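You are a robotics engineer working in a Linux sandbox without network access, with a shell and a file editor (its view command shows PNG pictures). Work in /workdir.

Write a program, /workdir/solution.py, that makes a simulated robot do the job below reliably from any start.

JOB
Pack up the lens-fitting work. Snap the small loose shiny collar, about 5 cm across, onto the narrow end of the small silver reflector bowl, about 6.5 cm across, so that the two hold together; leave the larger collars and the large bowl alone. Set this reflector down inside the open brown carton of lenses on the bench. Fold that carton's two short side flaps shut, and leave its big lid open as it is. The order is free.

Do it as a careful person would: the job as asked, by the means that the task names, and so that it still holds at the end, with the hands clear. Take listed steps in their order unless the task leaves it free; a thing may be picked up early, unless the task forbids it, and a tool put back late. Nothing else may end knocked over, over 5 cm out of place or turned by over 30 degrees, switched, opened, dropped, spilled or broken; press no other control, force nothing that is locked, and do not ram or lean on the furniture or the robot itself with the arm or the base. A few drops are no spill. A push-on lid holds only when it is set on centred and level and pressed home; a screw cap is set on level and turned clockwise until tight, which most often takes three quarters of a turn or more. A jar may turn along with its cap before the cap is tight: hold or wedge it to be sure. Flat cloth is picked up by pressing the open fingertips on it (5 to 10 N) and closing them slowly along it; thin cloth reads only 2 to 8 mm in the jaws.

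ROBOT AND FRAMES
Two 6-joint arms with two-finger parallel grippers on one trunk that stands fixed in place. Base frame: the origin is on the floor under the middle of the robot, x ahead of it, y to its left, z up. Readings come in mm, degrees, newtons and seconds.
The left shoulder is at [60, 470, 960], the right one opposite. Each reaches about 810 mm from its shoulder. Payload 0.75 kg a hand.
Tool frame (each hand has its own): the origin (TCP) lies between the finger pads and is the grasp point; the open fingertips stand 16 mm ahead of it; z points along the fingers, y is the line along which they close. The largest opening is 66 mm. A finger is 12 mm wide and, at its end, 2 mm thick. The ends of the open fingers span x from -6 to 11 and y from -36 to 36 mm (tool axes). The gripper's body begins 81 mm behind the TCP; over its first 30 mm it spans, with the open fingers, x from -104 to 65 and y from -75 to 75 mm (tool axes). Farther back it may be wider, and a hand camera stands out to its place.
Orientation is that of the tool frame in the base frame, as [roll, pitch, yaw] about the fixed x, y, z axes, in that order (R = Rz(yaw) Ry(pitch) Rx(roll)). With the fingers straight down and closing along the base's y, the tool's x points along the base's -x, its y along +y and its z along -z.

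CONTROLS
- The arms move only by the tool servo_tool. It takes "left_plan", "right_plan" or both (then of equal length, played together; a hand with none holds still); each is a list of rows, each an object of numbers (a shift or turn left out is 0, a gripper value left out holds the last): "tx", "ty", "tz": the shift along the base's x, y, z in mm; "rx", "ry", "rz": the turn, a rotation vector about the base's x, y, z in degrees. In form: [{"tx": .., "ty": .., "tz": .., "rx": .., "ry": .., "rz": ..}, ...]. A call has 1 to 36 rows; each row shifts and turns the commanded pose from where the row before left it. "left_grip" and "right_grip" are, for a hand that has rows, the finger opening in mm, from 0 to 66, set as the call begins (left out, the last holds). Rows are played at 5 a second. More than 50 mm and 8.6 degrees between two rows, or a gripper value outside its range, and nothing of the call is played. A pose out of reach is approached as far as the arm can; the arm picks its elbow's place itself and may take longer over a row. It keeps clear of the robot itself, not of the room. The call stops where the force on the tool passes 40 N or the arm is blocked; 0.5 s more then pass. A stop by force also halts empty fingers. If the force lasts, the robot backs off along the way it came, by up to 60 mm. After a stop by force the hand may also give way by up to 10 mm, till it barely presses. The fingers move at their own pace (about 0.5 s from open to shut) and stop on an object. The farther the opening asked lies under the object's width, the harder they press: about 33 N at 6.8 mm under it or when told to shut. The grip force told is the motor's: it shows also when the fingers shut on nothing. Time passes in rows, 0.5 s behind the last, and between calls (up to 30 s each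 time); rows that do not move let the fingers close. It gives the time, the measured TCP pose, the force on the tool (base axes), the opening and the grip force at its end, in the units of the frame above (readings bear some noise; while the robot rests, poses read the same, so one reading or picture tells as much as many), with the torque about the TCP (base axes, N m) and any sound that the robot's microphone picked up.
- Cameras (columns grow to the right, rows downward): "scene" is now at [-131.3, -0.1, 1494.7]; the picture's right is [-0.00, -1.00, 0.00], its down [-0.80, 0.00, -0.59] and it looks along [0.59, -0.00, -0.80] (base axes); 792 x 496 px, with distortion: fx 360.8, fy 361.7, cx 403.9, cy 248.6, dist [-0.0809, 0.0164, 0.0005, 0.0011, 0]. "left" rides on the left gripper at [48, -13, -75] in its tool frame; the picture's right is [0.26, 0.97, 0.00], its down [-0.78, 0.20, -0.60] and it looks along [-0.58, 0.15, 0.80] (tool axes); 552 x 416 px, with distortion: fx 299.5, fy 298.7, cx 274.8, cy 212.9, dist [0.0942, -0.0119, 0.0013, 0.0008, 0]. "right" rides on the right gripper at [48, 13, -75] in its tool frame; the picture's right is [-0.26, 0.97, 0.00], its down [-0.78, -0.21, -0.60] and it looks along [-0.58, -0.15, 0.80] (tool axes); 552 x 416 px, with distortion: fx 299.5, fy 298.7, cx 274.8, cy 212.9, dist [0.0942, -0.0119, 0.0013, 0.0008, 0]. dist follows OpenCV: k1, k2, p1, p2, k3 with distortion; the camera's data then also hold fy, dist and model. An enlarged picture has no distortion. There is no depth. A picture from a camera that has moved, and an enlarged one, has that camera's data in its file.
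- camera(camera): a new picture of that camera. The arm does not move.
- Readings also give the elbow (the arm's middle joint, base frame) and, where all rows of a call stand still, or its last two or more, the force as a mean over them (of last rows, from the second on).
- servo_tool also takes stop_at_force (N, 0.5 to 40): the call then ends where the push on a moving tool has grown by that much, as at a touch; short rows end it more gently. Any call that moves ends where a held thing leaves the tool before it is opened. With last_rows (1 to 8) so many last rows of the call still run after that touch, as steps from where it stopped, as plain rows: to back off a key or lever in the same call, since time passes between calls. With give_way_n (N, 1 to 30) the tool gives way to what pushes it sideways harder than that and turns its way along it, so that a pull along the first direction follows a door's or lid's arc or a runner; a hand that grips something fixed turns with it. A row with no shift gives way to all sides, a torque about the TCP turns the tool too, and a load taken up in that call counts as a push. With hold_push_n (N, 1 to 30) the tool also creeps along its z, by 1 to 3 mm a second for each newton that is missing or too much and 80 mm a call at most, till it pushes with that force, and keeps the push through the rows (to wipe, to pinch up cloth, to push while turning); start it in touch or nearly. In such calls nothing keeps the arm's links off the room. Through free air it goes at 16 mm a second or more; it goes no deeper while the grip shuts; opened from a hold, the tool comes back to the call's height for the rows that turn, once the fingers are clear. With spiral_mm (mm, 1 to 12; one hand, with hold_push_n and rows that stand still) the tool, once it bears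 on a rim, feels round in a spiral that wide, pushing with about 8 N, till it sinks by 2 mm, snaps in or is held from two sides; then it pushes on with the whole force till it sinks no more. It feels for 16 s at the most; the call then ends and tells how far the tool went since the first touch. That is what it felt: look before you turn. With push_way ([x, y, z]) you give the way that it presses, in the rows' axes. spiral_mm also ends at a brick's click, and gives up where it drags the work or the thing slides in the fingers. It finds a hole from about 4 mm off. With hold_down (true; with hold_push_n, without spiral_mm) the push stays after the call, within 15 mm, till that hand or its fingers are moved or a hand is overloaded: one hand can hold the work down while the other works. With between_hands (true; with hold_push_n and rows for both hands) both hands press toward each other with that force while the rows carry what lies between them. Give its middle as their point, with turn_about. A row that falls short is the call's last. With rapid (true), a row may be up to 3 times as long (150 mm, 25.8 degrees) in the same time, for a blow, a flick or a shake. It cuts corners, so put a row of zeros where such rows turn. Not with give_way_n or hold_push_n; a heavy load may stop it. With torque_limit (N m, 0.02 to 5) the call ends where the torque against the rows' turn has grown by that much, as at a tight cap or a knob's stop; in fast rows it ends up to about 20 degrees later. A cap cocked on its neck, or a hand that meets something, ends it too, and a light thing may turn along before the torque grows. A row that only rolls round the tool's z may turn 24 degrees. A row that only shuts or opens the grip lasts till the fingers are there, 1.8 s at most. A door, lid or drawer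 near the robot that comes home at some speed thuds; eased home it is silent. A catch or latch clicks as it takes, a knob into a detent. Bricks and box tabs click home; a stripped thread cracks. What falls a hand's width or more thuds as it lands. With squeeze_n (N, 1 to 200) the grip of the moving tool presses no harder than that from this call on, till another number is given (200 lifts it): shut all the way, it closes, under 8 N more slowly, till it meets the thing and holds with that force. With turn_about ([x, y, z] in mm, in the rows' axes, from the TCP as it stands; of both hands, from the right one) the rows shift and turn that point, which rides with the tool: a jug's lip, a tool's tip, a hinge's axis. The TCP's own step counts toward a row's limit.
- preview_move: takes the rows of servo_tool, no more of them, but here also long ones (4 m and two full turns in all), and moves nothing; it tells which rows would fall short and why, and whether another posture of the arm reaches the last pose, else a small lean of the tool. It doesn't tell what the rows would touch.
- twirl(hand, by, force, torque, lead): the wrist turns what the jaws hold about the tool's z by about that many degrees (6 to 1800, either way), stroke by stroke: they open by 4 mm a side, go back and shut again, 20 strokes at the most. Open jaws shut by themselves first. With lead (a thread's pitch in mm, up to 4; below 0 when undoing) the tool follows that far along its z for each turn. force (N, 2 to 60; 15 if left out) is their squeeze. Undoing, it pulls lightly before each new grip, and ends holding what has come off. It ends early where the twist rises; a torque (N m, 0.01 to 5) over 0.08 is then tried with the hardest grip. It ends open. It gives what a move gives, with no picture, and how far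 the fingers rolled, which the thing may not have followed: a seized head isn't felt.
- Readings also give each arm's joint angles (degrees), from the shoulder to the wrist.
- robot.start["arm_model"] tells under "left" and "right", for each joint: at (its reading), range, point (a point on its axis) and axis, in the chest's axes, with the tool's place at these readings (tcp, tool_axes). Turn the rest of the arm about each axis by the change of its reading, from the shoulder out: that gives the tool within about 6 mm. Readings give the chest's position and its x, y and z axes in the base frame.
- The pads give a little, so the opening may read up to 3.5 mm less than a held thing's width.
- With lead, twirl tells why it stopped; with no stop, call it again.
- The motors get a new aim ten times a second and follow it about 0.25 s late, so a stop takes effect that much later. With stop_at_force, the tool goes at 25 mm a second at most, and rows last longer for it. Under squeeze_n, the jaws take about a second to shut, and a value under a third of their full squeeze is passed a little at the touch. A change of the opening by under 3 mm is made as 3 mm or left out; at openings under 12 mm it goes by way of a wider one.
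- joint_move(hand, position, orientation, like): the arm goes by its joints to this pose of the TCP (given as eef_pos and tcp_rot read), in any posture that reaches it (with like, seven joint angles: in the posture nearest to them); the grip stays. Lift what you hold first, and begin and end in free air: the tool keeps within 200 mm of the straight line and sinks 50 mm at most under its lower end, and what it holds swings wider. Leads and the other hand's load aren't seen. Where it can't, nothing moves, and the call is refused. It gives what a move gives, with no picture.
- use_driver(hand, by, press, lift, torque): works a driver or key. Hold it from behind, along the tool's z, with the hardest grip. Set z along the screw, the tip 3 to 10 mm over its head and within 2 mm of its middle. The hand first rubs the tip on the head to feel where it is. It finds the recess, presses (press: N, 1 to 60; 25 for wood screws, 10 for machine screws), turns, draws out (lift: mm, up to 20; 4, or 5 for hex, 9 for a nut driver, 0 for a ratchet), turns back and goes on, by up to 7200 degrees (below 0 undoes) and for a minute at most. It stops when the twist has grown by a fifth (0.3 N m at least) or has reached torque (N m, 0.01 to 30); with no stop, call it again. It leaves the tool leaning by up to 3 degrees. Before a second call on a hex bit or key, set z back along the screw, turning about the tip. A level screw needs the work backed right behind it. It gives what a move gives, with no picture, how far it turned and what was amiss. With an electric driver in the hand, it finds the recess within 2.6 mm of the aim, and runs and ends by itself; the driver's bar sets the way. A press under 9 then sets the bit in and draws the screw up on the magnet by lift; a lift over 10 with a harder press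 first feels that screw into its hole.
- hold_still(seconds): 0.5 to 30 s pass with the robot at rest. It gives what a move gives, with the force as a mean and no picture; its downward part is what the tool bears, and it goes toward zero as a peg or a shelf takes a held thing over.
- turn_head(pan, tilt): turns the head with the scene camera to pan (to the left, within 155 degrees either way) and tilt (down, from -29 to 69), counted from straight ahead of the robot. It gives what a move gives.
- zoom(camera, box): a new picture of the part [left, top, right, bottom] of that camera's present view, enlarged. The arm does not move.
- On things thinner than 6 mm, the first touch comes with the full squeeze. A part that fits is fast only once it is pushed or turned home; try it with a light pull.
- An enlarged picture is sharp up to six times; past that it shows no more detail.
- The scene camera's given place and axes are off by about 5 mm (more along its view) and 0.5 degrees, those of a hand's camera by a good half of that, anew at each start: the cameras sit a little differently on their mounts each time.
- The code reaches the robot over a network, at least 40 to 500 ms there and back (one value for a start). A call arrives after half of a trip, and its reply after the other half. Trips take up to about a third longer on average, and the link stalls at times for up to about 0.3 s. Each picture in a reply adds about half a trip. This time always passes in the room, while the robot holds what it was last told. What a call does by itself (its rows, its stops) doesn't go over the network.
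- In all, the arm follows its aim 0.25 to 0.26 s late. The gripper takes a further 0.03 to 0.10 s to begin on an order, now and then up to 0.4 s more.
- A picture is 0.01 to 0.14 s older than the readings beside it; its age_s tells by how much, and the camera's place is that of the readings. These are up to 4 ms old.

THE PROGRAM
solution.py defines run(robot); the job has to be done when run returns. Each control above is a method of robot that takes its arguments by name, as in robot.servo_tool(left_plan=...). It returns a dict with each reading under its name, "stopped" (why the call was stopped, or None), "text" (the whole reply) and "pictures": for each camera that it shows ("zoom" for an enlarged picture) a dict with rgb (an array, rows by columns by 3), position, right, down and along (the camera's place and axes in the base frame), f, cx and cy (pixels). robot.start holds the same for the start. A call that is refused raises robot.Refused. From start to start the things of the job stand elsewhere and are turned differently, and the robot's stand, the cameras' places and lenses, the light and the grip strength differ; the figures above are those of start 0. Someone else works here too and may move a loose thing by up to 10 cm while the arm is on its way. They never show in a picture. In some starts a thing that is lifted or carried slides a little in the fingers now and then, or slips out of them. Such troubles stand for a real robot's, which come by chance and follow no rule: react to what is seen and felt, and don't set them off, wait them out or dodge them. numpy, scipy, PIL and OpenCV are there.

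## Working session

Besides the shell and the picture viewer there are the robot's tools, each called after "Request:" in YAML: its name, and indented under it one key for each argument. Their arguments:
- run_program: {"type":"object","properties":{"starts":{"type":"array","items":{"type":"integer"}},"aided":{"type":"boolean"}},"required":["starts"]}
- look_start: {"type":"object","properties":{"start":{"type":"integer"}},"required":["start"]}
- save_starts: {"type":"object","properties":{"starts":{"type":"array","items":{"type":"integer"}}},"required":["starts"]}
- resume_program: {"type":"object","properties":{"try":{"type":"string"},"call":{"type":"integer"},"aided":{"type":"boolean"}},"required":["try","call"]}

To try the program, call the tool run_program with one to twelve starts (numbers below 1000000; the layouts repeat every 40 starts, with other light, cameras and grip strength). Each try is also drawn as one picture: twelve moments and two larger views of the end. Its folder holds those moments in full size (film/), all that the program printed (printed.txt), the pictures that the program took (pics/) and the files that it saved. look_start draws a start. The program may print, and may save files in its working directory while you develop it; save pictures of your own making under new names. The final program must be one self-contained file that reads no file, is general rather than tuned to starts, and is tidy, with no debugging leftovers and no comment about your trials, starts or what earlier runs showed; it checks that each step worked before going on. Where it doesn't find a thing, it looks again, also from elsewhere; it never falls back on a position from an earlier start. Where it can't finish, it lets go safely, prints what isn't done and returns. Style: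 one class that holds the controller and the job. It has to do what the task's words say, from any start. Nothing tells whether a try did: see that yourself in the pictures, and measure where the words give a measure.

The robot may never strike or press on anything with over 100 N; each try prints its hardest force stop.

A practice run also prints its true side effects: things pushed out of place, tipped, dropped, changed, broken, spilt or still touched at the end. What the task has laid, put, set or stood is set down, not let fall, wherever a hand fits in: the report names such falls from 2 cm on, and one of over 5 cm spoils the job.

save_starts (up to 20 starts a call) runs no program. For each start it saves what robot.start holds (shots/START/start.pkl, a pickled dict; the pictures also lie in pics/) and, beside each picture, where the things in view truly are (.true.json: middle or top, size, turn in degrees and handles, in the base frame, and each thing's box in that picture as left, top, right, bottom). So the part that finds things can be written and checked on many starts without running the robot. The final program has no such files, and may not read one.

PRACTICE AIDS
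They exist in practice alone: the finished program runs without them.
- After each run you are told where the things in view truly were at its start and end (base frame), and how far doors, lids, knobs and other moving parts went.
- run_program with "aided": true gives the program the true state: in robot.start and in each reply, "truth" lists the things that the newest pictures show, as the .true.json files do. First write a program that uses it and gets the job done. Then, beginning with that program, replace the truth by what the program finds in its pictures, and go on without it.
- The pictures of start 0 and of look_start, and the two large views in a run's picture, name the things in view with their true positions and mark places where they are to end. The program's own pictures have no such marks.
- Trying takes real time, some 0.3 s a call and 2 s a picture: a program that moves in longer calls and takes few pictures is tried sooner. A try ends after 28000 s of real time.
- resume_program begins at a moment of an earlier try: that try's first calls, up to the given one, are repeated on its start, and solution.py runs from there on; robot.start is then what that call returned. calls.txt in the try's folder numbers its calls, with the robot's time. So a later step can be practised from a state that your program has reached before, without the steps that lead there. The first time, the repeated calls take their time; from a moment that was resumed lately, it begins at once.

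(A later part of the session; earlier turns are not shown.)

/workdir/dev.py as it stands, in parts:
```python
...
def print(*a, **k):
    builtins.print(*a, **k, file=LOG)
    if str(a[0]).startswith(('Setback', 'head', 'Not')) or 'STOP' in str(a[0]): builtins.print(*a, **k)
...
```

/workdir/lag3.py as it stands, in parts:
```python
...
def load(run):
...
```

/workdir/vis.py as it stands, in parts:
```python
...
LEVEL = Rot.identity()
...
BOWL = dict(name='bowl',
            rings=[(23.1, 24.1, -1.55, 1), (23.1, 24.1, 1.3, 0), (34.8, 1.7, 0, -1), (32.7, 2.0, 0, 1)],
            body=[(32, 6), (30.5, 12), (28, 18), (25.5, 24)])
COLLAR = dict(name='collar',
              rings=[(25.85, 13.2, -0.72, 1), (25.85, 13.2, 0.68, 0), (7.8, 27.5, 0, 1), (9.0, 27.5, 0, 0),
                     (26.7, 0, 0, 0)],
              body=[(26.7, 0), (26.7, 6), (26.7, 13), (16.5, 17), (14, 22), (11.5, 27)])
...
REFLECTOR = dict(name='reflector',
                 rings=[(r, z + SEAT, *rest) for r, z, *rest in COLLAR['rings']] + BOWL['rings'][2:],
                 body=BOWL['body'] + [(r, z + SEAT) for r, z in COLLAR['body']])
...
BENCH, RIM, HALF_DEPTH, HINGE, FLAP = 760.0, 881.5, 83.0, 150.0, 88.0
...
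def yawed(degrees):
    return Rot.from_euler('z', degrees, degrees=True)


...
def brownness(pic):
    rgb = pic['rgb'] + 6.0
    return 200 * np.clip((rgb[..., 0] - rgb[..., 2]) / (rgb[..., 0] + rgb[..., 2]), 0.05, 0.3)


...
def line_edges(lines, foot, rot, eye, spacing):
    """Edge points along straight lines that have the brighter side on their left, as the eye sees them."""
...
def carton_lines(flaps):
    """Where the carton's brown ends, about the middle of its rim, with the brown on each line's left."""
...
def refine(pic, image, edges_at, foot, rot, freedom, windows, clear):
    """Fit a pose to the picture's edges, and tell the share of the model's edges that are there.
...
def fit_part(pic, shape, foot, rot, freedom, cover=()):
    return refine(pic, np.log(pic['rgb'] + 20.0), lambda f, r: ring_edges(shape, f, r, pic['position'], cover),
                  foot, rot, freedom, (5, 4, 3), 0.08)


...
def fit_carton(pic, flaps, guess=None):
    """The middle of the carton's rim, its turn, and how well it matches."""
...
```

```bash
cd /workdir; sed -n 420,1000p job.py; cat dev.py
```

```text
        self.places[shape['name']] = pos + rot.apply(self.held[hand][1])
        self.note('stood', self.places[shape['name']])
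        self.release(hand, opening)
        self.move(hand, pos - rot.apply([0, 0, 20]) + 20 * UP, rot, 10, 8)

    def let_go(self):
        """Put back what a hand holds and open both."""
        for hand in SIDE:
            if hand in self.held:
                self.set_down(hand, *self.origin, self.origin[0][2] + 45)
            if self.state[hand + '_opening'] < OPEN - 1:
                self.release(hand)

    def handiness(self, foot):
        """Positive where the left hand can work upright at any heading."""
        span = np.linalg.norm((foot - SHOULDER['left'])[:2])
        return min(520 - span, span - 330, self.carton[1].inv().apply(foot - self.carton[0])[1] - HINGE - 150)

    def free_spot(self, near):
        """A bare piece of bench where the left hand can work upright, close to a point."""
        pic = self.bench_view
        edges = np.hypot(*np.gradient(np.log(blurred(pic, grey(pic), near, 1.5) + 10))) > 0.04
        area = grid(np.arange(-60, 61, 3), np.arange(-60, 61, 3), [0]).reshape(-1, 3)
        area = area[np.linalg.norm(area, axis=1) < 60]

        def cost(spot):
            clutter = np.nan_to_num(sample(pic, edges.astype(float), spot + area), nan=1).mean()
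            return 1e4 * clutter + 10 * max(30 - self.handiness(spot), 0) + np.linalg.norm(spot - near)

        return min((self.at(u, v, BENCH) for u in range(-20, 141, 10) for v in range(300, 521, 10)), key=cost)

    # ---- the job

    def register_head(self):
        """Let head and left hand look at the collar, to bring the head's view into the arms' frame."""
        foot = self.survey(COLLAR)
        rot = tool(*(self.plan_grip('left', COLLAR, foot) or (bearing('left', foot), 40)))
        self.travel('left', self.hover_point(COLLAR, foot, rot, 50), rot, 960, 5)
        felt = self.look('left', COLLAR, foot)
        self.park('left')
        seen = self.spot('scene', COLLAR, felt, (30, 30))
        if seen is None:
            raise Setback('the collar has been moved')
        self.head_shift += felt - seen
        self.registered = True

    def fold(self, hand):
        """Lift a flap from below with the shut fingers laid flat, follow its arc and press it lightly home."""
        side = SIDE[hand]
        heading = self.carton[1].as_euler('xyz', degrees=True)[2] + (-12 if side > 0 else 90)

        def stance(angle, radius):
            rot = tool(heading, np.interp(angle, [0, 180], [40, 78]))
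            tip = self.at(-38, side * (HINGE - radius * np.cos(np.radians(angle))), RIM + radius * np.sin(np.radians(angle)))
            return tip - rot.apply(FINGERTIP), rot

        self.fingers(hand, 0, 5)
        start = min(self.flaps[side] + 25, 216)
        behind, rot = stance(start, 74)
        self.travel(hand, behind - yawed(heading).apply([65 * (start > 150), 0, 0]), rot, 1000 if start < 170 else 970, 5)
        self.move(hand, behind, rot, 5, 15)
        for angle in np.linspace(start, 22, int(start / 20) + 1)[1:]:
            self.step(hand, *stance(angle, 62), 10)
        self.touch_down(hand, 35, 4)
        self.park(hand)
        self.find_carton()
        if self.flaps[side] > FLAP_SHUT:
            raise Setback('the %s flap is not shut' % hand)

    def bring_near(self, shape, foot):
        """Move a part to where the left hand can work on it upright."""
        spot = self.free_spot(foot)
        grip = self.plan_grip('left', shape, foot)
        if grip is None:
            raise Setback('the %s is out of reach' % shape['name'])
        foot, rot = shape is BOWL and self.approach_bowl(foot, LEANS, 50) or (foot, tool(*grip))
        self.note('bring', heading_of(rot), spot)
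        self.pick('left', shape, foot, rot)
        offset = off_line(heading_of(rot), self.clips) if shape is BOWL else 0
        self.set_down('left', spot, bearing('left', spot) + offset, BENCH + 45)

    def line_up(self, bowl):
        """Lower the held collar beside the bowl's clips and slide it in between them, steering by the picture."""
        across = yawed(self.clips).apply([0, 1, 0])
        for aside, height, within in ((16, 36, 2), (16, 30, 1.5), (7, 29.5, 2.5), (0, 29, 0.7)):
            for _ in range(8):
                bowl, foot = self.see_pair(bowl)
                error = bowl + aside * across + height * UP - foot
                self.note('   err', aside, height, yawed(-self.clips).apply(error))
                if max(np.linalg.norm(error[:2]), abs(error[2]) / 2) < within:
                    break
                pos, rot = self.pose('left')
                self.step('left', pos + error, rot, 4)
            else:
                raise Setback('the collar could not be centred over the bowl')
        return bowl

    def see_pair(self, bowl):
        """The places of the bowl and of the collar held over it, from one picture."""
        pic = self.picture('left', bowl + 30 * UP, 48)
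        foot = self.see_held('left', pic)[0]
        bowl, _, match = fit_part(pic, BOWL, bowl, LEVEL, (4, 4, 0.02, 0.01, 0.01, 0.01), self.cover('left'))
        self.note('steer', 'left', BOWL, pic, bowl, LEVEL, match)
        if match < 0.3:
            raise Setback('the bowl has been moved')
        return bowl, foot

    def press_home(self):
        """Push the collar straight down till it is heard to snap, then ease off."""
        start, pushed = self.pose('left')[0], 0.0
        while not self.snapped and pushed < 45:
            before = self.pose('left')[0]
            self.play('left', np.r_[0.7 * (start - before)[:2], -3], pace=1.6, rest=0)
            self.note('   press', self.pose('left')[0] - start, self.state['left_contact_force'])
            if self.state['stopped']:
                return
            pushed += 3 - (before - self.pose('left')[0])[2]
        self.play('left', max(pushed - 6, 0) * UP, pace=5)

    def assemble(self):
        bowl, collar = self.survey(BOWL), self.survey(COLLAR)
        if self.plan_grip('left', COLLAR, collar, [0]) is None:
            return self.bring_near(COLLAR, collar)
        over = self.handiness(bowl) > 0 and self.approach_bowl(bowl, [0], 15)
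        if not over:
            return self.bring_near(BOWL, bowl)
        bowl, heading = over[0], heading_of(over[1])
        reach = self.plan_grip('left', COLLAR, collar, [0], heading, 90)
        self.note('assemble', heading, reach)
        at_bowl = self.skew['left'], self.shift['left']
        self.pick('left', COLLAR, collar, tool(*reach))
        self.skew['left'], self.shift['left'] = at_bowl
        self.carry('left', bowl + yawed(self.clips).apply([0, 16, 48]), heading, BENCH + 48)
        self.line_up(bowl)
        self.press_home()
        if not self.snapped:
            raise Setback('the collar did not snap on')
        self.places = {}
        self.release('left')
        self.rise('left', BENCH + 90, 8)

    def hand_over(self):
        """Stand the reflector on the shut left flap, turned so that both hands' fingers miss its clips."""
        foot, shelf = self.survey(REFLECTOR), self.at(-15, HINGE - FLAP + 32, RIM + 1)
        left, right = self.plan_grip('left', REFLECTOR, shelf), self.plan_grip('right', REFLECTOR, shelf)
        if not (left and right):
            raise Setback('the flap is out of reach')
        offset = off_line(left[0], right[0]) / 2
        grip = self.plan_grip('left', REFLECTOR, foot, [left[1]], self.clips + offset, 15)
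        self.note('plan', left, right, offset, grip)
        self.pick('left', REFLECTOR, foot, tool(*grip))
        self.set_down('left', shelf, left[0], RIM + 25)
        self.clips = left[0] - off_line(grip[0], self.clips)

    def stow(self, foot):
        """Take the reflector off the flap with the right hand and stand it on the lenses."""
        heading, lean = self.plan_grip('right', REFLECTOR, foot, line=self.clips, spread=50)
        rot = tool(heading, lean)
        self.travel('right', self.hover_point(REFLECTOR, foot, rot, 50), rot, 1000, 4)
        self.shift['right'] = self.shift['right'] + foot - self.look('right', REFLECTOR, foot)
        self.pick('right', REFLECTOR, foot, rot)
        options = [(self.at(u, v, BENCH + 28), heading) for u in range(-20, 31, 5) for v in range(-60, -9, 10)
                   for heading in range(-40, 141, 10)]

        def merit(option):
            rot = tool(option[1], lean)
            pos = self.grip_point(REFLECTOR, option[0], rot)
            return min(self.clearance(pos, rot, 'right'), comfort('right', pos, rot))

        spot, heading = max(options, key=merit)
        self.note('stow', self.carton[1].inv().apply(spot - self.carton[0]), heading, lean, merit((spot, heading)))
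        self.set_down('right', spot + 18 * UP, heading, RIM + 25, 55, 61)
        self.stowed = True

    def advance(self):
        """Look at how things stand and take the next step. True when nothing is left to do."""
        self.let_go()
        self.park('left')
        self.park('right')
        self.find_carton()
        if not self.registered:
            self.register_head()
        elif self.flaps[1] > FLAP_SHUT:
            self.fold('left')
        elif not self.snapped:
            self.assemble()
        elif not self.stowed:
            foot = self.spot('scene', REFLECTOR, self.at(0, HINGE - FLAP / 2, RIM + 1), (60, 50))
            self.hand_over() if foot is None else self.stow(foot)
        elif self.flaps[-1] > FLAP_SHUT:
            self.fold('right')
        else:
            return True
        return False

    def note(self, *args):
        pass

    def run(self):
        setbacks = 0
        for _ in range(30):
            try:
                if self.advance():
                    return
            except Setback as setback:
                print('Setback:', setback)
                setbacks += 1
                if setbacks == SPOILED_STEPS:
                    break

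import pickle, builtins
LOG = open('log.txt', 'w', buffering=1) if __name__ != 'solution' else None
def print(*a, **k):
    builtins.print(*a, **k, file=LOG)
    if str(a[0]).startswith(('Setback', 'head', 'Not')) or 'STOP' in str(a[0]): builtins.print(*a, **k)
class Spy:
    """dev only: remembers truth, saves pictures"""
    def __init__(s, robot):
        s._r = robot; s.start = robot.start; s.Refused = robot.Refused; s.truth = {}; s.n = 0; s.last = {}; s.note(robot.start); s.trace = [(0, {}, s.last, '', None)]; s.goal = None
    def note(s, r):
        for t in r.get('truth', []):
            if 'top' in t or t['name'] in ('lens', 'tissue paper'): continue
            s.truth[t['name']] = t
        if 'left_eef_pos' in r: s.last = {k: v for k, v in r.items() if k not in ('pictures', 'text', 'truth')}
    def __getattr__(s, name):
        def call(**kw):
            r = getattr(s._r, name)(**kw); s.note(r); s.n += 1
            if name == 'servo_tool': s.trace.append((s.n, kw, s.last, r['text'] if r.get('stopped') else '', s.goal)); s.goal = None
            if r.get('stopped'): print('  #%d STOP' % s.n, r['stopped'][:90])
            if r.get('heard'): print('  #%d heard' % s.n, r['heard'])
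            return r
        return call
    def save(s, p, name):
        p = dict(p); p['read'] = s.last; p['truth'] = dict(s.truth); pickle.dump(p, open(name + '.pkl', 'wb'))
    def tr(s, *names):
        return ' '.join('%s %s' % (n.split()[-1] if 'flap' not in n else n[0], [s.truth.get(n, {}).get(k) for k in (('now',) if 'flap' in n else ('centre', 'yaw', 'tilt'))]) for n in names)
def proj(p, X):
    d = np.array(X, float) - p['position']; z = d @ p['along']
    return np.stack([p['cx'] + p['f'] * (d @ p['right']) / z, p['cy'] + p['f'] * (d @ p['down']) / z], -1)
def zoom_at(robot, c, p, X, rad, name):
    u, v = proj(p, X); H, W = p['rgb'].shape[:2]
    h = min(rad * p['f'] / ((np.array(X) - p['position']) @ p['along']), H / 2); w = h * W / H
    u = np.clip(u, w, W - w); v = np.clip(v, h, H - h)
    robot.save(robot.zoom(camera=c, box=[int(t) for t in (max(u - w, 0), max(v - h, 0), min(u + w, W), min(v + h, H))])['pictures']['zoom'], name)
np.set_printoptions(precision=1, suppress=True, linewidth=160)
SPOILED_STEPS = 3
class Traced(Packer):
    k = 0
    def note(s, tag, *a):
        if tag in ('look', 'held', 'steer', 'spot'):
            hand, shape, pic, foot, lie, match = a
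            if tag != 'steer': s.k += 1
            ex = {} if hand == 'scene' else dict(pose=(s.pose(hand)[0], s.pose(hand)[1].as_rotvec()), opening=s.state[hand + '_opening'], cover=s.cover(hand), held=s.held.get(hand) and (s.held[hand][1], s.held[hand][2].as_rotvec()))
            if tag != 'spot' or match > .3:
                s.robot.save(dict(pic, fit=(foot, lie.as_rotvec(), match), shape=shape['name'], **ex), '%02d_%s_%s' % (s.k, tag, shape['name']))
                print('#%d' % s.robot.n, s.k, tag, shape['name'], foot, lie.as_rotvec(degrees=True)[:2], '%.2f' % match, '|', s.robot.tr('reflector ' + ('collar' if shape is COLLAR else 'bowl')))
        elif tag == 'td': print('%.1f' % a[0], end=' ')
        elif tag == 'carton': print('#%d' % s.robot.n, 'carton', a[0], a[1].as_rotvec(degrees=True)[2].round(1), a[2], '%.2f' % a[3], '|', s.robot.tr('left dust flap', 'right dust flap'))
        else: print('#%d' % s.robot.n, tag, *[round(float(x), 2) if isinstance(x, float) else np.array(x) if isinstance(x, tuple) else x for x in a])
    def step(s, hand, pos, rot, pace=30.0):
        s.robot.goal = (pos - s.shift[hand], (s.skew[hand].inv() * rot).as_rotvec())
        return super().step(hand, pos, rot, pace)
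    def picture(s, name, centre, radius):
        pic = super().picture(name, centre, radius)
        if name == 'scene' and radius > 60: s.robot.save(pic, 'h%03d_r%d' % (s.robot.n, radius))
        return pic
def run(robot):
    robot = Spy(robot); P = Traced(robot)
    try: P.run()
    finally: pickle.dump(robot.trace, open('trace.pkl', 'wb'))
    print('head', P.head_shift, 'flaps', P.flaps, 'skew', [P.skew[h].as_rotvec(degrees=True) for h in SIDE], P.shift)
```

```bash
cd /workdir; echo ------; cat tr.py; echo -----; cat show.py; echo -----; cat t2.py; echo ----; cat big.py; ls runs | tail -12; nproc
```

```text
------
# usage: tr.py run from to   -> servo calls
import pickle,sys,numpy as np
from scipy.spatial.transform import Rotation as Rot
np.set_printoptions(precision=1,suppress=True,linewidth=200)
T=pickle.load(open('runs/%s/trace.pkl'%sys.argv[1],'rb'));a,b=int(sys.argv[2]),int(sys.argv[3])
for n,kw,r,txt,goal in T:
    if a<=n<=b and kw:
        h='left' if 'left_plan' in kw else 'right';pl=kw[h+'_plan'];s=np.array([[x.get(k,0) for k in('tx','ty','tz','rx','ry','rz')] for x in pl]).sum(0)
        p=np.array(r[h+'_eef_pos']);R=Rot.from_euler('xyz',r[h+'_tcp_rot'],degrees=True)
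        print(n,h[0],'cmd',s[:3],'at',p,'' if goal is None else 'miss %s %.1f'%(goal[0]-p,np.degrees((R.inv()*Rot.from_rotvec(goal[1])).magnitude())),'op',r[h+'_opening'],'F',np.array(r[h+'_contact_force']).round(),txt[:400])
-----
# usage: show.py out cols files...   draws saved look/held/steer pictures with fitted rings
import sys,pickle,cv2
from vis import *
SH={'bowl':BOWL,'collar':COLLAR,'reflector':REFLECTOR}
ims=[]
for f in sys.argv[3:]:
    p=pickle.load(open(f,'rb'));im=np.ascontiguousarray(p['rgb'][...,::-1]).copy()
    if 'fit' in p:
        F,R,m=p['fit'];pts=ring_edges(SH[p["shape"]],F,Rot.from_rotvec(R),p["position"],spacing=4)[0]
        for c,r in zip(*project(p,pts)): cv2.circle(im,(int(round(c)),int(round(r))),1,(0,0,255),-1)
        cv2.putText(im,'%.2f'%m,(5,40),0,.6,(0,255,0),2)
    k=min(552/im.shape[1],416/im.shape[0]);im=cv2.resize(im,None,fx=k,fy=k,interpolation=cv2.INTER_AREA)[:416,:552];im=np.pad(im,((0,416-im.shape[0]),(0,552-im.shape[1]),(0,0)))
    cv2.putText(im,f.split('/')[-1][:-4],(5,18),0,.6,(0,255,0),2);ims.append(im)
c=int(sys.argv[2]);ims+=[ims[0]*0]*(-len(ims)%c)
cv2.imwrite(sys.argv[1],np.vstack([np.hstack(ims[i:i+c]) for i in range(0,len(ims),c)]))
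-----
# refit saved pictures
from tv import *
from big import big,SH
ims=[]
for f in sys.argv[1:]:
    p=L(f);F,R,m=p['fit'];sh=SH[p['shape']];t=time.time()
    F2,R2,m2=fit_part(p,sh,F,LEVEL,(10,10,.01,.01,.01,.01) if 'spot' in f else (10,10,15,6,6,.01),p.get('cover',()) if 'held' not in f else ())
    T=p['truth'].get('reflector '+('bowl' if sh is not COLLAR else 'collar'),{}).get('centre')
    print(f.split('/')[-1][:-4],F2,R2.as_rotvec(degrees=True)[:2],'%.2f'%m2,'was',F,np.degrees(R[:2]),'%.2f'%m,T,'%.1fs'%(time.time()-t))
    ims.append(big(p,sh,F2,R2,410))
ims+=[ims[0]*0]*(-len(ims)%4)
cv2.imwrite('v/a.png',np.vstack([np.hstack(ims[i:i+4]) for i in range(0,len(ims),4)]))
----
# usage: big.py files...  enlarged crops with fitted rings -> v/a.png
import sys,pickle,cv2
from vis import *
SH={'bowl':BOWL,'collar':COLLAR,'reflector':REFLECTOR}
def big(p,sh=None,F=None,R=None,size=800,extra=()):
    if F is None: F,R,m=p['fit'];R=Rot.from_rotvec(R);sh=SH[p['shape']]
    pts=ring_edges(sh,F,R,p['position'])[0]
    for e in extra: pts=np.vstack([pts,e])
    c,r=project(p,pts);h=max(np.ptp(c),np.ptp(r))*.58;k=size/2/h;c0,r0=(c.max()+c.min())/2-h,(r.max()+r.min())/2-h
    im=cv2.warpAffine(np.ascontiguousarray(p['rgb'][...,::-1]),np.array([[k,0,-k*c0],[0,k,-k*r0]]),(size,size),flags=cv2.INTER_CUBIC)
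    for a,b in zip(c,r): cv2.circle(im,(int(round((a-c0)*k)),int(round((b-r0)*k))),2,(0,0,255),-1)
    return im
if __name__=='__main__':
    n=len(sys.argv)-1
    cv2.imwrite('v/a.png',np.hstack([big(pickle.load(open(f,'rb')),size=min(800,1650//n)) for f in sys.argv[1:]]))
012_start4
013_start2
014_start0
015_start0
016_start0
017_start0
018_start0
019_start16
019_start2
019_start27
019_start33
020_start33
2
```

```bash
cd /workdir; cat runs/020_start33/log.txt | cut -c1-210 | head -150
```

```text
#8 carton [ 462.8 -161.4  881.5] -8.9 {1: 195.0, -1: 195.0} 0.86 | l [193.4] r [196.1]
#11 1 spot collar [458.7 164.3 760. ] [-0.  0.] 0.52 | collar [None, None, None]
#15 mount [-0.1 -1.9 -3.6] 0.93
#16 2 look collar [461.5 162.5 759.2] [ 0.9 -0.5] 0.67 | collar [[460.0, 160.0, 774.0], -90.0, 0]
#21 3 spot collar [458.6 164.3 760. ] [-0. -0.] 0.52 | collar [[460.0, 160.0, 774.0], -90.0, 0]
#22 carton [ 465.  -164.2  881.5] -8.9 {1: 195.0, -1: 195.0} 0.85 | l [193.4] r [196.1]
2.4 1.1 0.9 4.0 2.5 3.0 2.1 2.8   #47 heard thud
2.9 0.2 0.3 0.2 0.1 #59 carton [ 464.5 -165.2  881.5] -8.9 {1: 2.0, -1: 195.0} 0.78 | l [-0.0] r [196.9]
#61 carton [ 464.7 -165.1  881.5] -8.9 {1: 4.0, -1: 195.0} 0.78 | l [-0.0] r [196.9]
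#64 4 spot bowl [608.7 274.6 760. ] [ 0. -0.] 0.59 | bowl [[609.0, 271.0, 776.0], -18.0, 0]
#64 clips 163.0
#67 5 spot collar [460.9 161.4 760. ] [-0.  0.] 0.51 | collar [[460.0, 160.0, 774.0], -90.0, 0]
#70 6 look bowl [609.  270.5 760.5] [-0.9  0.7] 0.76 | bowl [[609.0, 271.0, 776.0], -18.0, 0]
#70 clips 163.0
#70 bring -15.6 [521.2 322.  760. ]
#76 7 look bowl [610.3 271.7 760.5] [-0.1  0.2] 0.75 | bowl [[609.0, 271.0, 776.0], -18.0, 0]
#76 clips 163.0
#79 8 look bowl [609.7 271.6 759.5] [0.  0.1] 0.80 | bowl [[609.0, 271.0, 776.0], -18.0, 0]
#79 clips 163.0
#83 width 55.4
#85 9 held bowl [612.  270.8 773.6] [0.3 0.1] 0.78 | bowl [[611.0, 270.0, 790.0], -18.0, 0]
  #89 STOP stopped in row 1 (left hand): the held thing left the tool; the commanded pose is now the 
Setback: the bowl slipped out of the left hand
#94 carton [ 464.6 -165.5  881.5] -9.0 {1: 4.0, -1: 195.0} 0.78 | l [-0.0] r [196.9]
#97 10 spot bowl [524.7 333.7 760. ] [0. 0.] 0.55 | bowl [[526.0, 331.0, 776.0], -42.0, 0]
#97 clips 138.0
#100 11 spot collar [460.9 161.4 760. ] [-0.  0.] 0.51 | collar [[460.0, 160.0, 774.0], -90.0, 0]
#106 12 look bowl [526.4 332.5 760.5] [0.7 0.7] 0.72 | bowl [[526.0, 331.0, 776.0], -42.0, 0]
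#106 clips 139.0
#106 assemble -40.35 [-41.6   0. ]
#110 13 look collar [462.7 161.6 759.3] [-0.1 -1.4] 0.68 | collar [[460.0, 160.0, 774.0], -90.0, 0]
#112 14 look collar [460.8 161.5 759.8] [0.3 0. ] 0.64 | collar [[460.0, 160.0, 774.0], -90.0, 0]
#120 width 50.8
#122 15 held collar [462.6 160.5 774.1] [-0.   0.2] 0.62 | collar [[462.0, 159.0, 788.0], -90.0, 0]
#127 16 held collar [516.7 318.7 808.9] [-0.2 -0.1] 0.64 | collar [[516.0, 318.0, 823.0], -89.0, 1]
#127 16 steer bowl [527.2 332.  760. ] [0. 0.] 0.78 | bowl [[526.0, 331.0, 776.0], -42.0, 0]
#127    err 16 36 [  0.8  -0.9 -12.9]
#129 17 held collar [516.3 320.  796.8] [-0.2 -0.2] 0.65 | collar [[515.0, 320.0, 811.0], -89.0, 1]
#129 17 steer bowl [527.2 331.9 760. ] [0. 0.] 0.73 | bowl [[526.0, 331.0, 776.0], -42.0, 0]
#129    err 16 36 [-0.3 -0.1 -0.8]
#130 18 held collar [516.3 320.  796.9] [-0.2 -0.1] 0.65 | collar [[515.0, 320.0, 811.0], -89.0, 1]
#130 18 steer bowl [527.4 331.9 760. ] [0. 0.] 0.73 | bowl [[526.0, 331.0, 776.0], -42.0, 0]
#130    err 16 30 [-0.6 -0.2 -6.9]
#132 19 held collar [516.  320.5 790.5] [ 0.  -0.1] 0.66 | collar [[515.0, 320.0, 804.0], -89.0, 1]
#132 19 steer bowl [526.8 332.1 760. ] [0. 0.] 0.78 | bowl [[526.0, 331.0, 776.0], -42.0, 0]
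#132    err 16 30 [-0.5  0.2 -0.5]
#133 20 held collar [515.9 320.5 790.6] [0.1 0.1] 0.67 | collar [[515.0, 320.0, 804.0], -89.0, 1]
#133 20 steer bowl [526.9 332.1 760. ] [0. 0.] 0.76 | bowl [[526.0, 331.0, 776.0], -42.0, 0]
#133    err 7 29.5 [-0.7 -8.9 -1.1]
#135 21 held collar [519.6 327.6 786.3] [0.2 0.2] 0.66 | collar [[519.0, 327.0, 800.0], -89.0, 1]
#135 21 steer bowl [526.3 332.4 760. ] [0. 0.] 0.86 | bowl [[526.0, 332.0, 776.0], -44.0, 0]
#135    err 7 29.5 [-1.9 -1.1  3.2]
#136 22 held collar [519.6 327.6 786.3] [0.1 0.2] 0.67 | collar [[519.0, 327.0, 800.0], -89.0, 1]
#136 22 steer bowl [526.2 332.4 760. ] [0. 0.] 0.84 | bowl [[526.0, 332.0, 776.0], -44.0, 0]
#136    err 0 29 [-1.8 -8.   2.7]
#138 23 held collar [527.8 331.1 789.1] [-0.2  0.1] 0.69 | collar [[527.0, 331.0, 803.0], -89.0, 1]
#138 23 steer bowl [527.5 331.3 760. ] [0. 0.] 0.77 | bowl [[526.0, 331.0, 776.0], -43.0, 0]
#138    err 0 29 [ 0.3  0.1 -0.1]
#139    press [-0.3  0.6 -2.3] [-11.0, 1.6, 4.6]
#140    press [ 0.5  0.4 -2.6] [-16.5, 4.7, 6.5]
#141    press [ 1.1  0.2 -2.9] [-10.9, 2.5, 11.0]
#142    press [ 2.3 -0.1 -3.1] [-2.2, 0.9, 14.5]
  #143 heard snap
#143    press [ 2.4  0.1 -4.3] [2.9, -1.6, 18.0]
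#151 carton [ 464.6 -165.2  881.5] -8.9 {1: 2.0, -1: 195.0} 0.78 | l [-0.0] r [196.9]
#157 26 spot reflector [527.9 333.3 760. ] [ 0. -0.] 0.49 | bowl [[529.0, 331.0, 776.0], -43.0, 0]
#157 plan [-53.2  40. ] [44.7 10. ] 41.06 [11.7 40. ]
#161 27 look reflector [534.9 331.4 760.6] [-1.6 -0.7] 0.61 | bowl [[529.0, 331.0, 776.0], -43.0, 0]
#164 28 look reflector [532.8 332.6 760.3] [ 0.1 -0.4] 0.60 | bowl [[529.0, 331.0, 776.0], -43.0, 0]
#168 width 50.8
#170 29 held reflector [533.5 329.8 777.2] [-0.1  0.1] 0.61 | bowl [[531.0, 329.0, 794.0], -43.0, 0]
-0.9 -1.0 2.0 2.6 3.4 0.7 3.3 2.5 0.5 -0.1 0.6 #186 stood [465.8 -71.2 877.5]
#196 carton [ 464.6 -165.8  881.5] -9.0 {1: 6.0, -1: 195.0} 0.78 | l [-0.0] r [197.0]
#198 30 spot reflector [466.5 -68.  882.5] [-0. -0.] 0.47 | bowl [[465.0, -71.0, 897.0], -108.0, 1]
#204 mount [1.1 2.3 1.5] 0.87
#205 31 look reflector [465.7 -77.1 876.2] [-2.4  0. ] 0.73 | bowl [[465.0, -71.0, 897.0], -108.0, 1]
#208 32 look reflector [467.3 -68.4 876.9] [-0.1 -0. ] 0.71 | bowl [[465.0, -71.0, 897.0], -108.0, 1]
#210 33 look reflector [466.5 -68.5 882.8] [ 0. -0.] 0.74 | bowl [[465.0, -71.0, 897.0], -108.0, 1]
#220 width 52.1
#222 34 held reflector [467.7 -66.3 903.5] [-0.2  0.1] 0.70 | bowl [[466.0, -69.0, 918.0], -108.0, 0]
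#222 stow [ 25.  -30.1 -93.5] -10 15 24.76
-0.4 -0.4 1.7 1.5 2.8 0.5 1.1 2.6 0.7 2.9 2.5 0.5 2.1 0.0 0.9 0.7 -0.1 0.2 #246 stood [ 490.6 -197.   795.4]
#255 carton [ 464.9 -166.5  881.5] -8.5 {1: 4.0, -1: 200.0} 0.82 | l [-0.0] r [197.3]
2.8 2.1 1.1 2.7 1.8 3.2   #277 heard thud
2.9 0.2 0.1 0.1 0.1 #286 carton [ 466.4 -161.7  881.5] -8.8 {1: 4.0, -1: 0.0} 0.75 | l [-0.0] r [-0.0]
#288 carton [ 466.5 -161.4  881.5] -8.8 {1: 4.0, -1: 0.0} 0.75 | l [-0.0] r [-0.0]
head [ 2.2 -2.9  0. ] flaps {1: 4.0, -1: 0.0} skew [array([ 0.8, -0.1, -0. ]), array([2.5, 0. , 0. ])] {'left': array([ 0. ,  0. , -0.6]), 'right': array([0.7, 5. , 5.3])}
```

```bash
cd /workdir; python3 - <<'E'
import json,glob
f=sorted(glob.glob('shots/0/pics/*scene*.true.json'))[0]
T=json.load(open(f))
T=T if isinstance(T,list) else T.get('things',T)
for t in T:
    if t['name'] in('lens','tissue paper'): continue
    print(t['name'],t.get('centre') or t.get('top'),t.get('size'),t.get('yaw'))
E
grep -n "stood" -B8 runs/019_start2/log.txt | cut -c1-200 | head -30
```

```text
reflector bowl [622.0, 203.0, 776.0] [69.0, 66.0, 33.0] 97.0
lens carton [462.0, -68.0, 764.0] [288.0, 156.0] -90.0
right dust flap [428.0, -255.0, 870.0] None None
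left dust flap [495.0, 121.0, 869.0] None None
lens carton lid [330.0, -44.0, 819.0] None None
13-#70 clips 40.0
14-#70 bring -7.25 [499.9 267.  760. ]
15-#75 7 look bowl [563.5 163.4 760.1] [-0.3  0.1] 0.67 | bowl [[563.0, 169.0, 776.0], -139.0, 0]
16-#75 clips 39.0
17-#78 8 look bowl [563.6 164.  759.9] [ 0.3 -0.2] 0.72 | bowl [[563.0, 169.0, 776.0], -139.0, 0]
18-#78 clips 39.0
19-#87 width 58.1
20-#89 9 held bowl [565.4 162.7 778.8] [ 0.  -0.3] 0.72 | bowl [[565.0, 168.0, 795.0], -141.0, 0]
21:3.0 2.3 2.3 2.0 0.3 0.3 0.9 0.7 0.4 0.3 #105 stood [503.3 263.5 756.7]
```

View /workdir/start0/pics/000_scene.png

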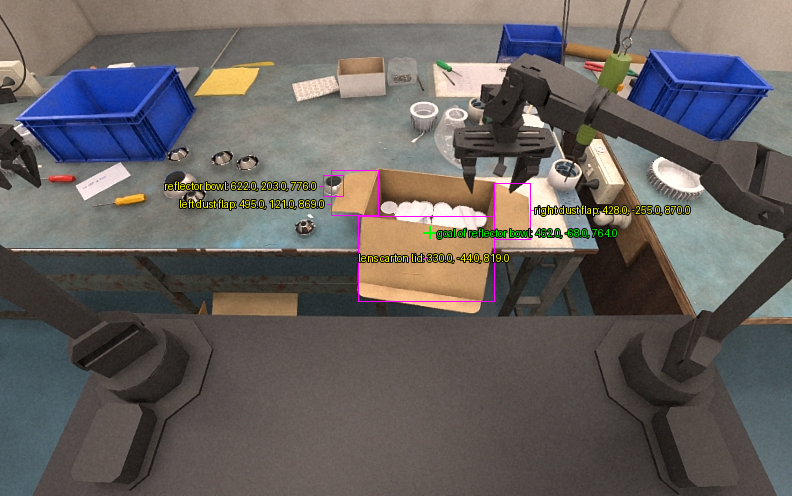

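```bash
cd /workdir; ls runs/020_start33 | grep -v pkl; python3 tr.py 020_start33 83 91 | cut -c1-330; echo; python3 tr.py 019_start2 92 109 | cut -c1-200; cat runs/020_start33/printed.txt | head; head -5 runs/020_start33/calls.txt | cut -c1-200
```

```text
calls.txt
film
film.png
log.txt
pics
printed.txt
solution.py
83 l cmd [0. 0. 0.] at [612.7 270.2 792.3]  op 55.4 F [-18.   6.   2.] 
84 l cmd [ 6.6 -2.4 39.7] at [614.5 269.9 805.4] miss [-1.8  0.3  6.9] 0.3 op 55.4 F [-2.  2. -9.] 
86 l cmd [ 2.7 -1.  34.7] at [619.4 268.  841. ] miss [-4.9  1.9 -4.2] 0.4 op 55.4 F [ 4. -1. -8.] 
87 l cmd [-95.8  53.2  -4.2] at [526.9 320.2 849.2] miss [ -3.3   1.  -12.4] 1.2 op 55.4 F [18. -7. -4.] 
88 l cmd [ -4.6   1.5 -18.1] at [526.1 320.9 847. ] miss [ -2.5   0.3 -10.2] 1.3 op 55.4 F [-3.  1.  3.] 
89 l cmd [-1.3 -0.  -9.3] at [525.2 321.6 842.8] miss [-1.6 -0.4 -6. ] 0.8 op 31.3 F [ 7. -2.  1.] clock: 142.5
left_eef_pos: [525.2, 321.6, 842.8]
left_tcp_rot: [-179.7, 10.3, 163.8]
left_contact_force: [7.1, -2.1, 1.0]
left_torque: [0.06, 0.43, 0.01]
left_opening: 31.3
left_finger_force: 0.0
left_joint angles: [17.7, 28.6, 0.0, 92.6, 0.0, 48.5, 1.4]
left_elbow: [246.9, 410.0, 1195.1]
right_eef_pos: [235.6, -420.5, 1084.2]
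right_tcp_rot: [179.5, 1.0, 179.8]
right_contact_force: [0.4, -0.6, 0.3
90 l cmd [0. 0. 0.] at [524.2 321.8 842.8]  op 65.7 F [-7.  2. -1.] 
91 l cmd [  1.6  -0.5 156.2] at [528.5 319.9 985.1] miss [-4.3  1.9 -5.4] 1.2 op 65.7 F [-1.  0. -9.] 

  #89 STOP stopped in row 1 (left hand): the held thing left the tool; the commanded pose is now the 
Setback: the bowl slipped out of the left hand
head [ 2.2 -2.9  0. ] flaps {1: 4.0, -1: 0.0} skew [array([ 0.8, -0.1, -0. ]), array([2.5, 0. , 0. ])] {'left': array([ 0. ,  0. , -0.6]), 'right': array([0.7, 5. , 5.3])}
1 1.1 s servo_tool
2 5.7 s servo_tool
3 6.8 s servo_tool
4 10.3 s servo_tool
5 11.7 s turn_headTraceback (most recent call last):
  File "/workdir/tr.py", line 5, in <module>
    T=pickle.load(open('runs/%s/trace.pkl'%sys.argv[1],'rb'));a,b=int(sys.argv[2]),int(sys.argv[3])
                  ~~~~^^^^^^^^^^^^^^^^^^^^^^^^^^^^^^^^^^^^^^
FileNotFoundError: [Errno 2] No such file or directory: 'runs/019_start2/trace.pkl'
```

```bash
cd /workdir; cat > t6.py <<'E'
# head depth: free-depth fits of carton and parts on saved head pictures
import pickle,glob,sys
from vis import *
np.set_printoptions(precision=1,suppress=True,linewidth=200)
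SH={'bowl':BOWL,'collar':COLLAR,'reflector':REFLECTOR}
for run in sys.argv[1:]:
    fs=sorted(glob.glob('runs/%s/h*_r190.pkl'%run))
    for f in fs[:1]+fs[-1:]:
        p=pickle.load(open(f,'rb'));T=p['truth']
        fl={1:T['left dust flap']['now'],-1:T['right dust flap']['now']}
        c=np.r_[T['lens carton']['centre'][:2],RIM]
        m,r,k=fit_carton(p,fl,(c,yawed(-10)))
        lines=carton_lines(fl);eye=p['position']
        m2,r2,k2=refine(p,brownness(p),lambda f,r:line_edges(lines,f,r,eye,6),m,r,(50,50,50,.01,.01,20),(25,15),8)
        back=eye+(m2-eye)*(RIM-eye[2])/(m2[2]-eye[2])
        print(run,f[-13:-4],'fixed',m-c,'%.2f'%k,'free',m2-c,'%.2f'%k2,'back',back-c,'yaw %.1f %.1f'%(r.as_rotvec(degrees=True)[2],r2.as_rotvec(degrees=True)[2]),T['lens carton']['yaw'])
    for f in sorted(glob.glob('runs/%s/*spot*.pkl'%run))[:4]:
        p=pickle.load(open(f,'rb'));F,R,m=p['fit'];sh=SH[p['shape']]
        F2,_,m2=fit_part(p,sh,F,LEVEL,(40,40,40,.01,.01,.01));eye=p['position']
        back=eye+(F2-eye)*(F[2]-eye[2])/(F2[2]-eye[2])
        print('    ',f.split('/')[-1][:-4],F,'%.2f'%m,'free',F2-F,'%.2f'%m2,'back',back-F)
E
python3 t6.py 018_start0 019_start16 019_start2 019_start27 020_start33
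```

```text
018_start0 h007_r190 fixed [10.1  1.9 -0. ] 0.90 free [11.4  1.6 -1.3] 0.87 back [10.1  1.8  0. ] yaw -9.8 -9.8 -100.0
018_start0 h347_r190 fixed [-3.   0.2 -0. ] 0.78 free [ 3.2 -0.6 -6.2] 0.95 back [-2.8  0.2  0. ] yaw -10.0 -10.1 -100.0
     01_spot_collar [473.5 260.8 760. ] 0.59 free [ 4.9  2.1 -6.2] 0.65 back [-0.1 -0.   0. ]
     03_spot_collar [473.2 260.8 760. ] 0.59 free [ 4.9  2.1 -5.9] 0.66 back [0.1 0.1 0. ]
     04_spot_bowl [622.6 201.4 760. ] 0.65 free [ 3.3  0.8 -3.3] 0.71 back [-0.1 -0.   0. ]
     05_spot_collar [460.2 259.4 760. ] 0.61 free [ 4.8  2.  -6.2] 0.65 back [-0.3 -0.1  0. ]
019_start16 h007_r190 fixed [-13.8 -11.5  -0. ] 0.72 free [ -8.2 -11.8  -6.1] 0.75 back [-13.5 -11.4   0. ] yaw -9.6 -9.7 -100.0
019_start16 h254_r190 fixed [-2.2  0.4 -0. ] 0.63 free [  7.9   1.5 -10.7] 0.88 back [-1.2  2.2  0. ] yaw -9.6 -10.1 -100.0
     01_spot_collar [398.9 296.5 760. ] 0.53 free [ 6.2  3.3 -8.4] 0.69 back [0.2 0.  0. ]
     03_spot_collar [398.9 296.5 760. ] 0.53 free [ 5.8  3.1 -8. ] 0.67 back [ 0.1 -0.   0. ]
     04_spot_bowl [546.2 428.  760. ] 0.49 free [ 7.4  4.8 -8.8] 0.75 back [-0.5 -0.   0. ]
     05_spot_collar [411.7 309.8 760. ] 0.54 free [ 6.3  3.3 -8.5] 0.68 back [ 0.2  0.1 -0. ]
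019_start2 h007_r190 fixed [ -7.3 -12.6   0. ] 0.80 free [-12.4 -12.5   5.6] 0.76 back [ -7.6 -13.8   0. ] yaw -9.8 -9.9 -100.0
019_start2 h167_r190 fixed [-1.7 -6.1  0. ] 0.79 free [-6.6 -5.6  5.1] 0.76 back [-2.2 -6.8  0. ] yaw -9.8 -9.8 -100.0
     01_spot_collar [404.6 199.8 760. ] 0.66 free [ 0.2  0.1 -0.3] 0.66 back [-0. -0.  0.]
     03_spot_collar [404.6 199.9 760. ] 0.66 free [-1.1 -0.5  1.6] 0.67 back [ 0.  -0.1  0. ]
     04_spot_bowl [564.2 164.1 760. ] 0.76 free [-0.5 -0.1  0.6] 0.77 back [0. 0. 0.]
     05_spot_collar [410.4 206.9 760. ] 0.67 free [ 0.1  0.  -0.1] 0.69 back [-0. -0.  0.]
019_start27 h008_r190 fixed [-8.4 -7.7 -0. ] 0.62 free [  7.1  -6.3 -13.6] 0.74 back [-6.8 -3.4  0. ] yaw -9.5 -9.2 -100.0
019_start27 h272_r190 fixed [-4.   6.3 -0. ] 0.64 free [  9.3   5.9 -10.7] 0.73 back [-1.6  8.2  0. ] yaw -9.2 -9.5 -100.0
     01_spot_collar [504.3 200.7 760. ] 0.50 free [ 12.6   3.7 -14. ] 0.62 back [0.7 0.2 0. ]
     03_spot_collar [504.1 200.7 760. ] 0.48 free [ 12.7   3.8 -14. ] 0.63 back [0.7 0.2 0. ]
     04_spot_bowl [603.2 320.4 760. ] 0.43 free [ 12.5   4.8 -13.2] 0.76 back [-0.5 -0.5  0. ]
     05_spot_collar [509.5 213.9 760. ] 0.50 free [ 10.7   3.2 -11.8] 0.63 back [0.6 0.1 0. ]
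020_start33 h008_r190 fixed [ 0.6  5.7 -0. ] 0.86 free [ 3.3  5.2 -2.8] 0.85 back [0.7 5.9 0. ] yaw -8.8 -8.8 -100.0
020_start33 h288_r190 fixed [ 2.6  2.4 -0. ] 0.74 free [10.4  0.8 -7.9] 0.94 back [2.8 3.  0. ] yaw -8.7 -9.1 -100.0
     01_spot_collar [458.7 164.3 760. ] 0.52 free [ 7.4  2.1 -9.7] 0.60 back [-0.3  0.1 -0. ]
     03_spot_collar [458.6 164.3 760. ] 0.52 free [ 6.1  1.7 -7.9] 0.60 back [-0.2  0.1  0. ]
     04_spot_bowl [608.7 274.6 760. ] 0.59 free [ 6.4  2.2 -6.7] 0.71 back [-0.2 -0.2  0. ]
     05_spot_collar [460.9 161.4 760. ] 0.51 free [ 7.   1.9 -9.3] 0.60 back [-0.3  0.   0. ]
```

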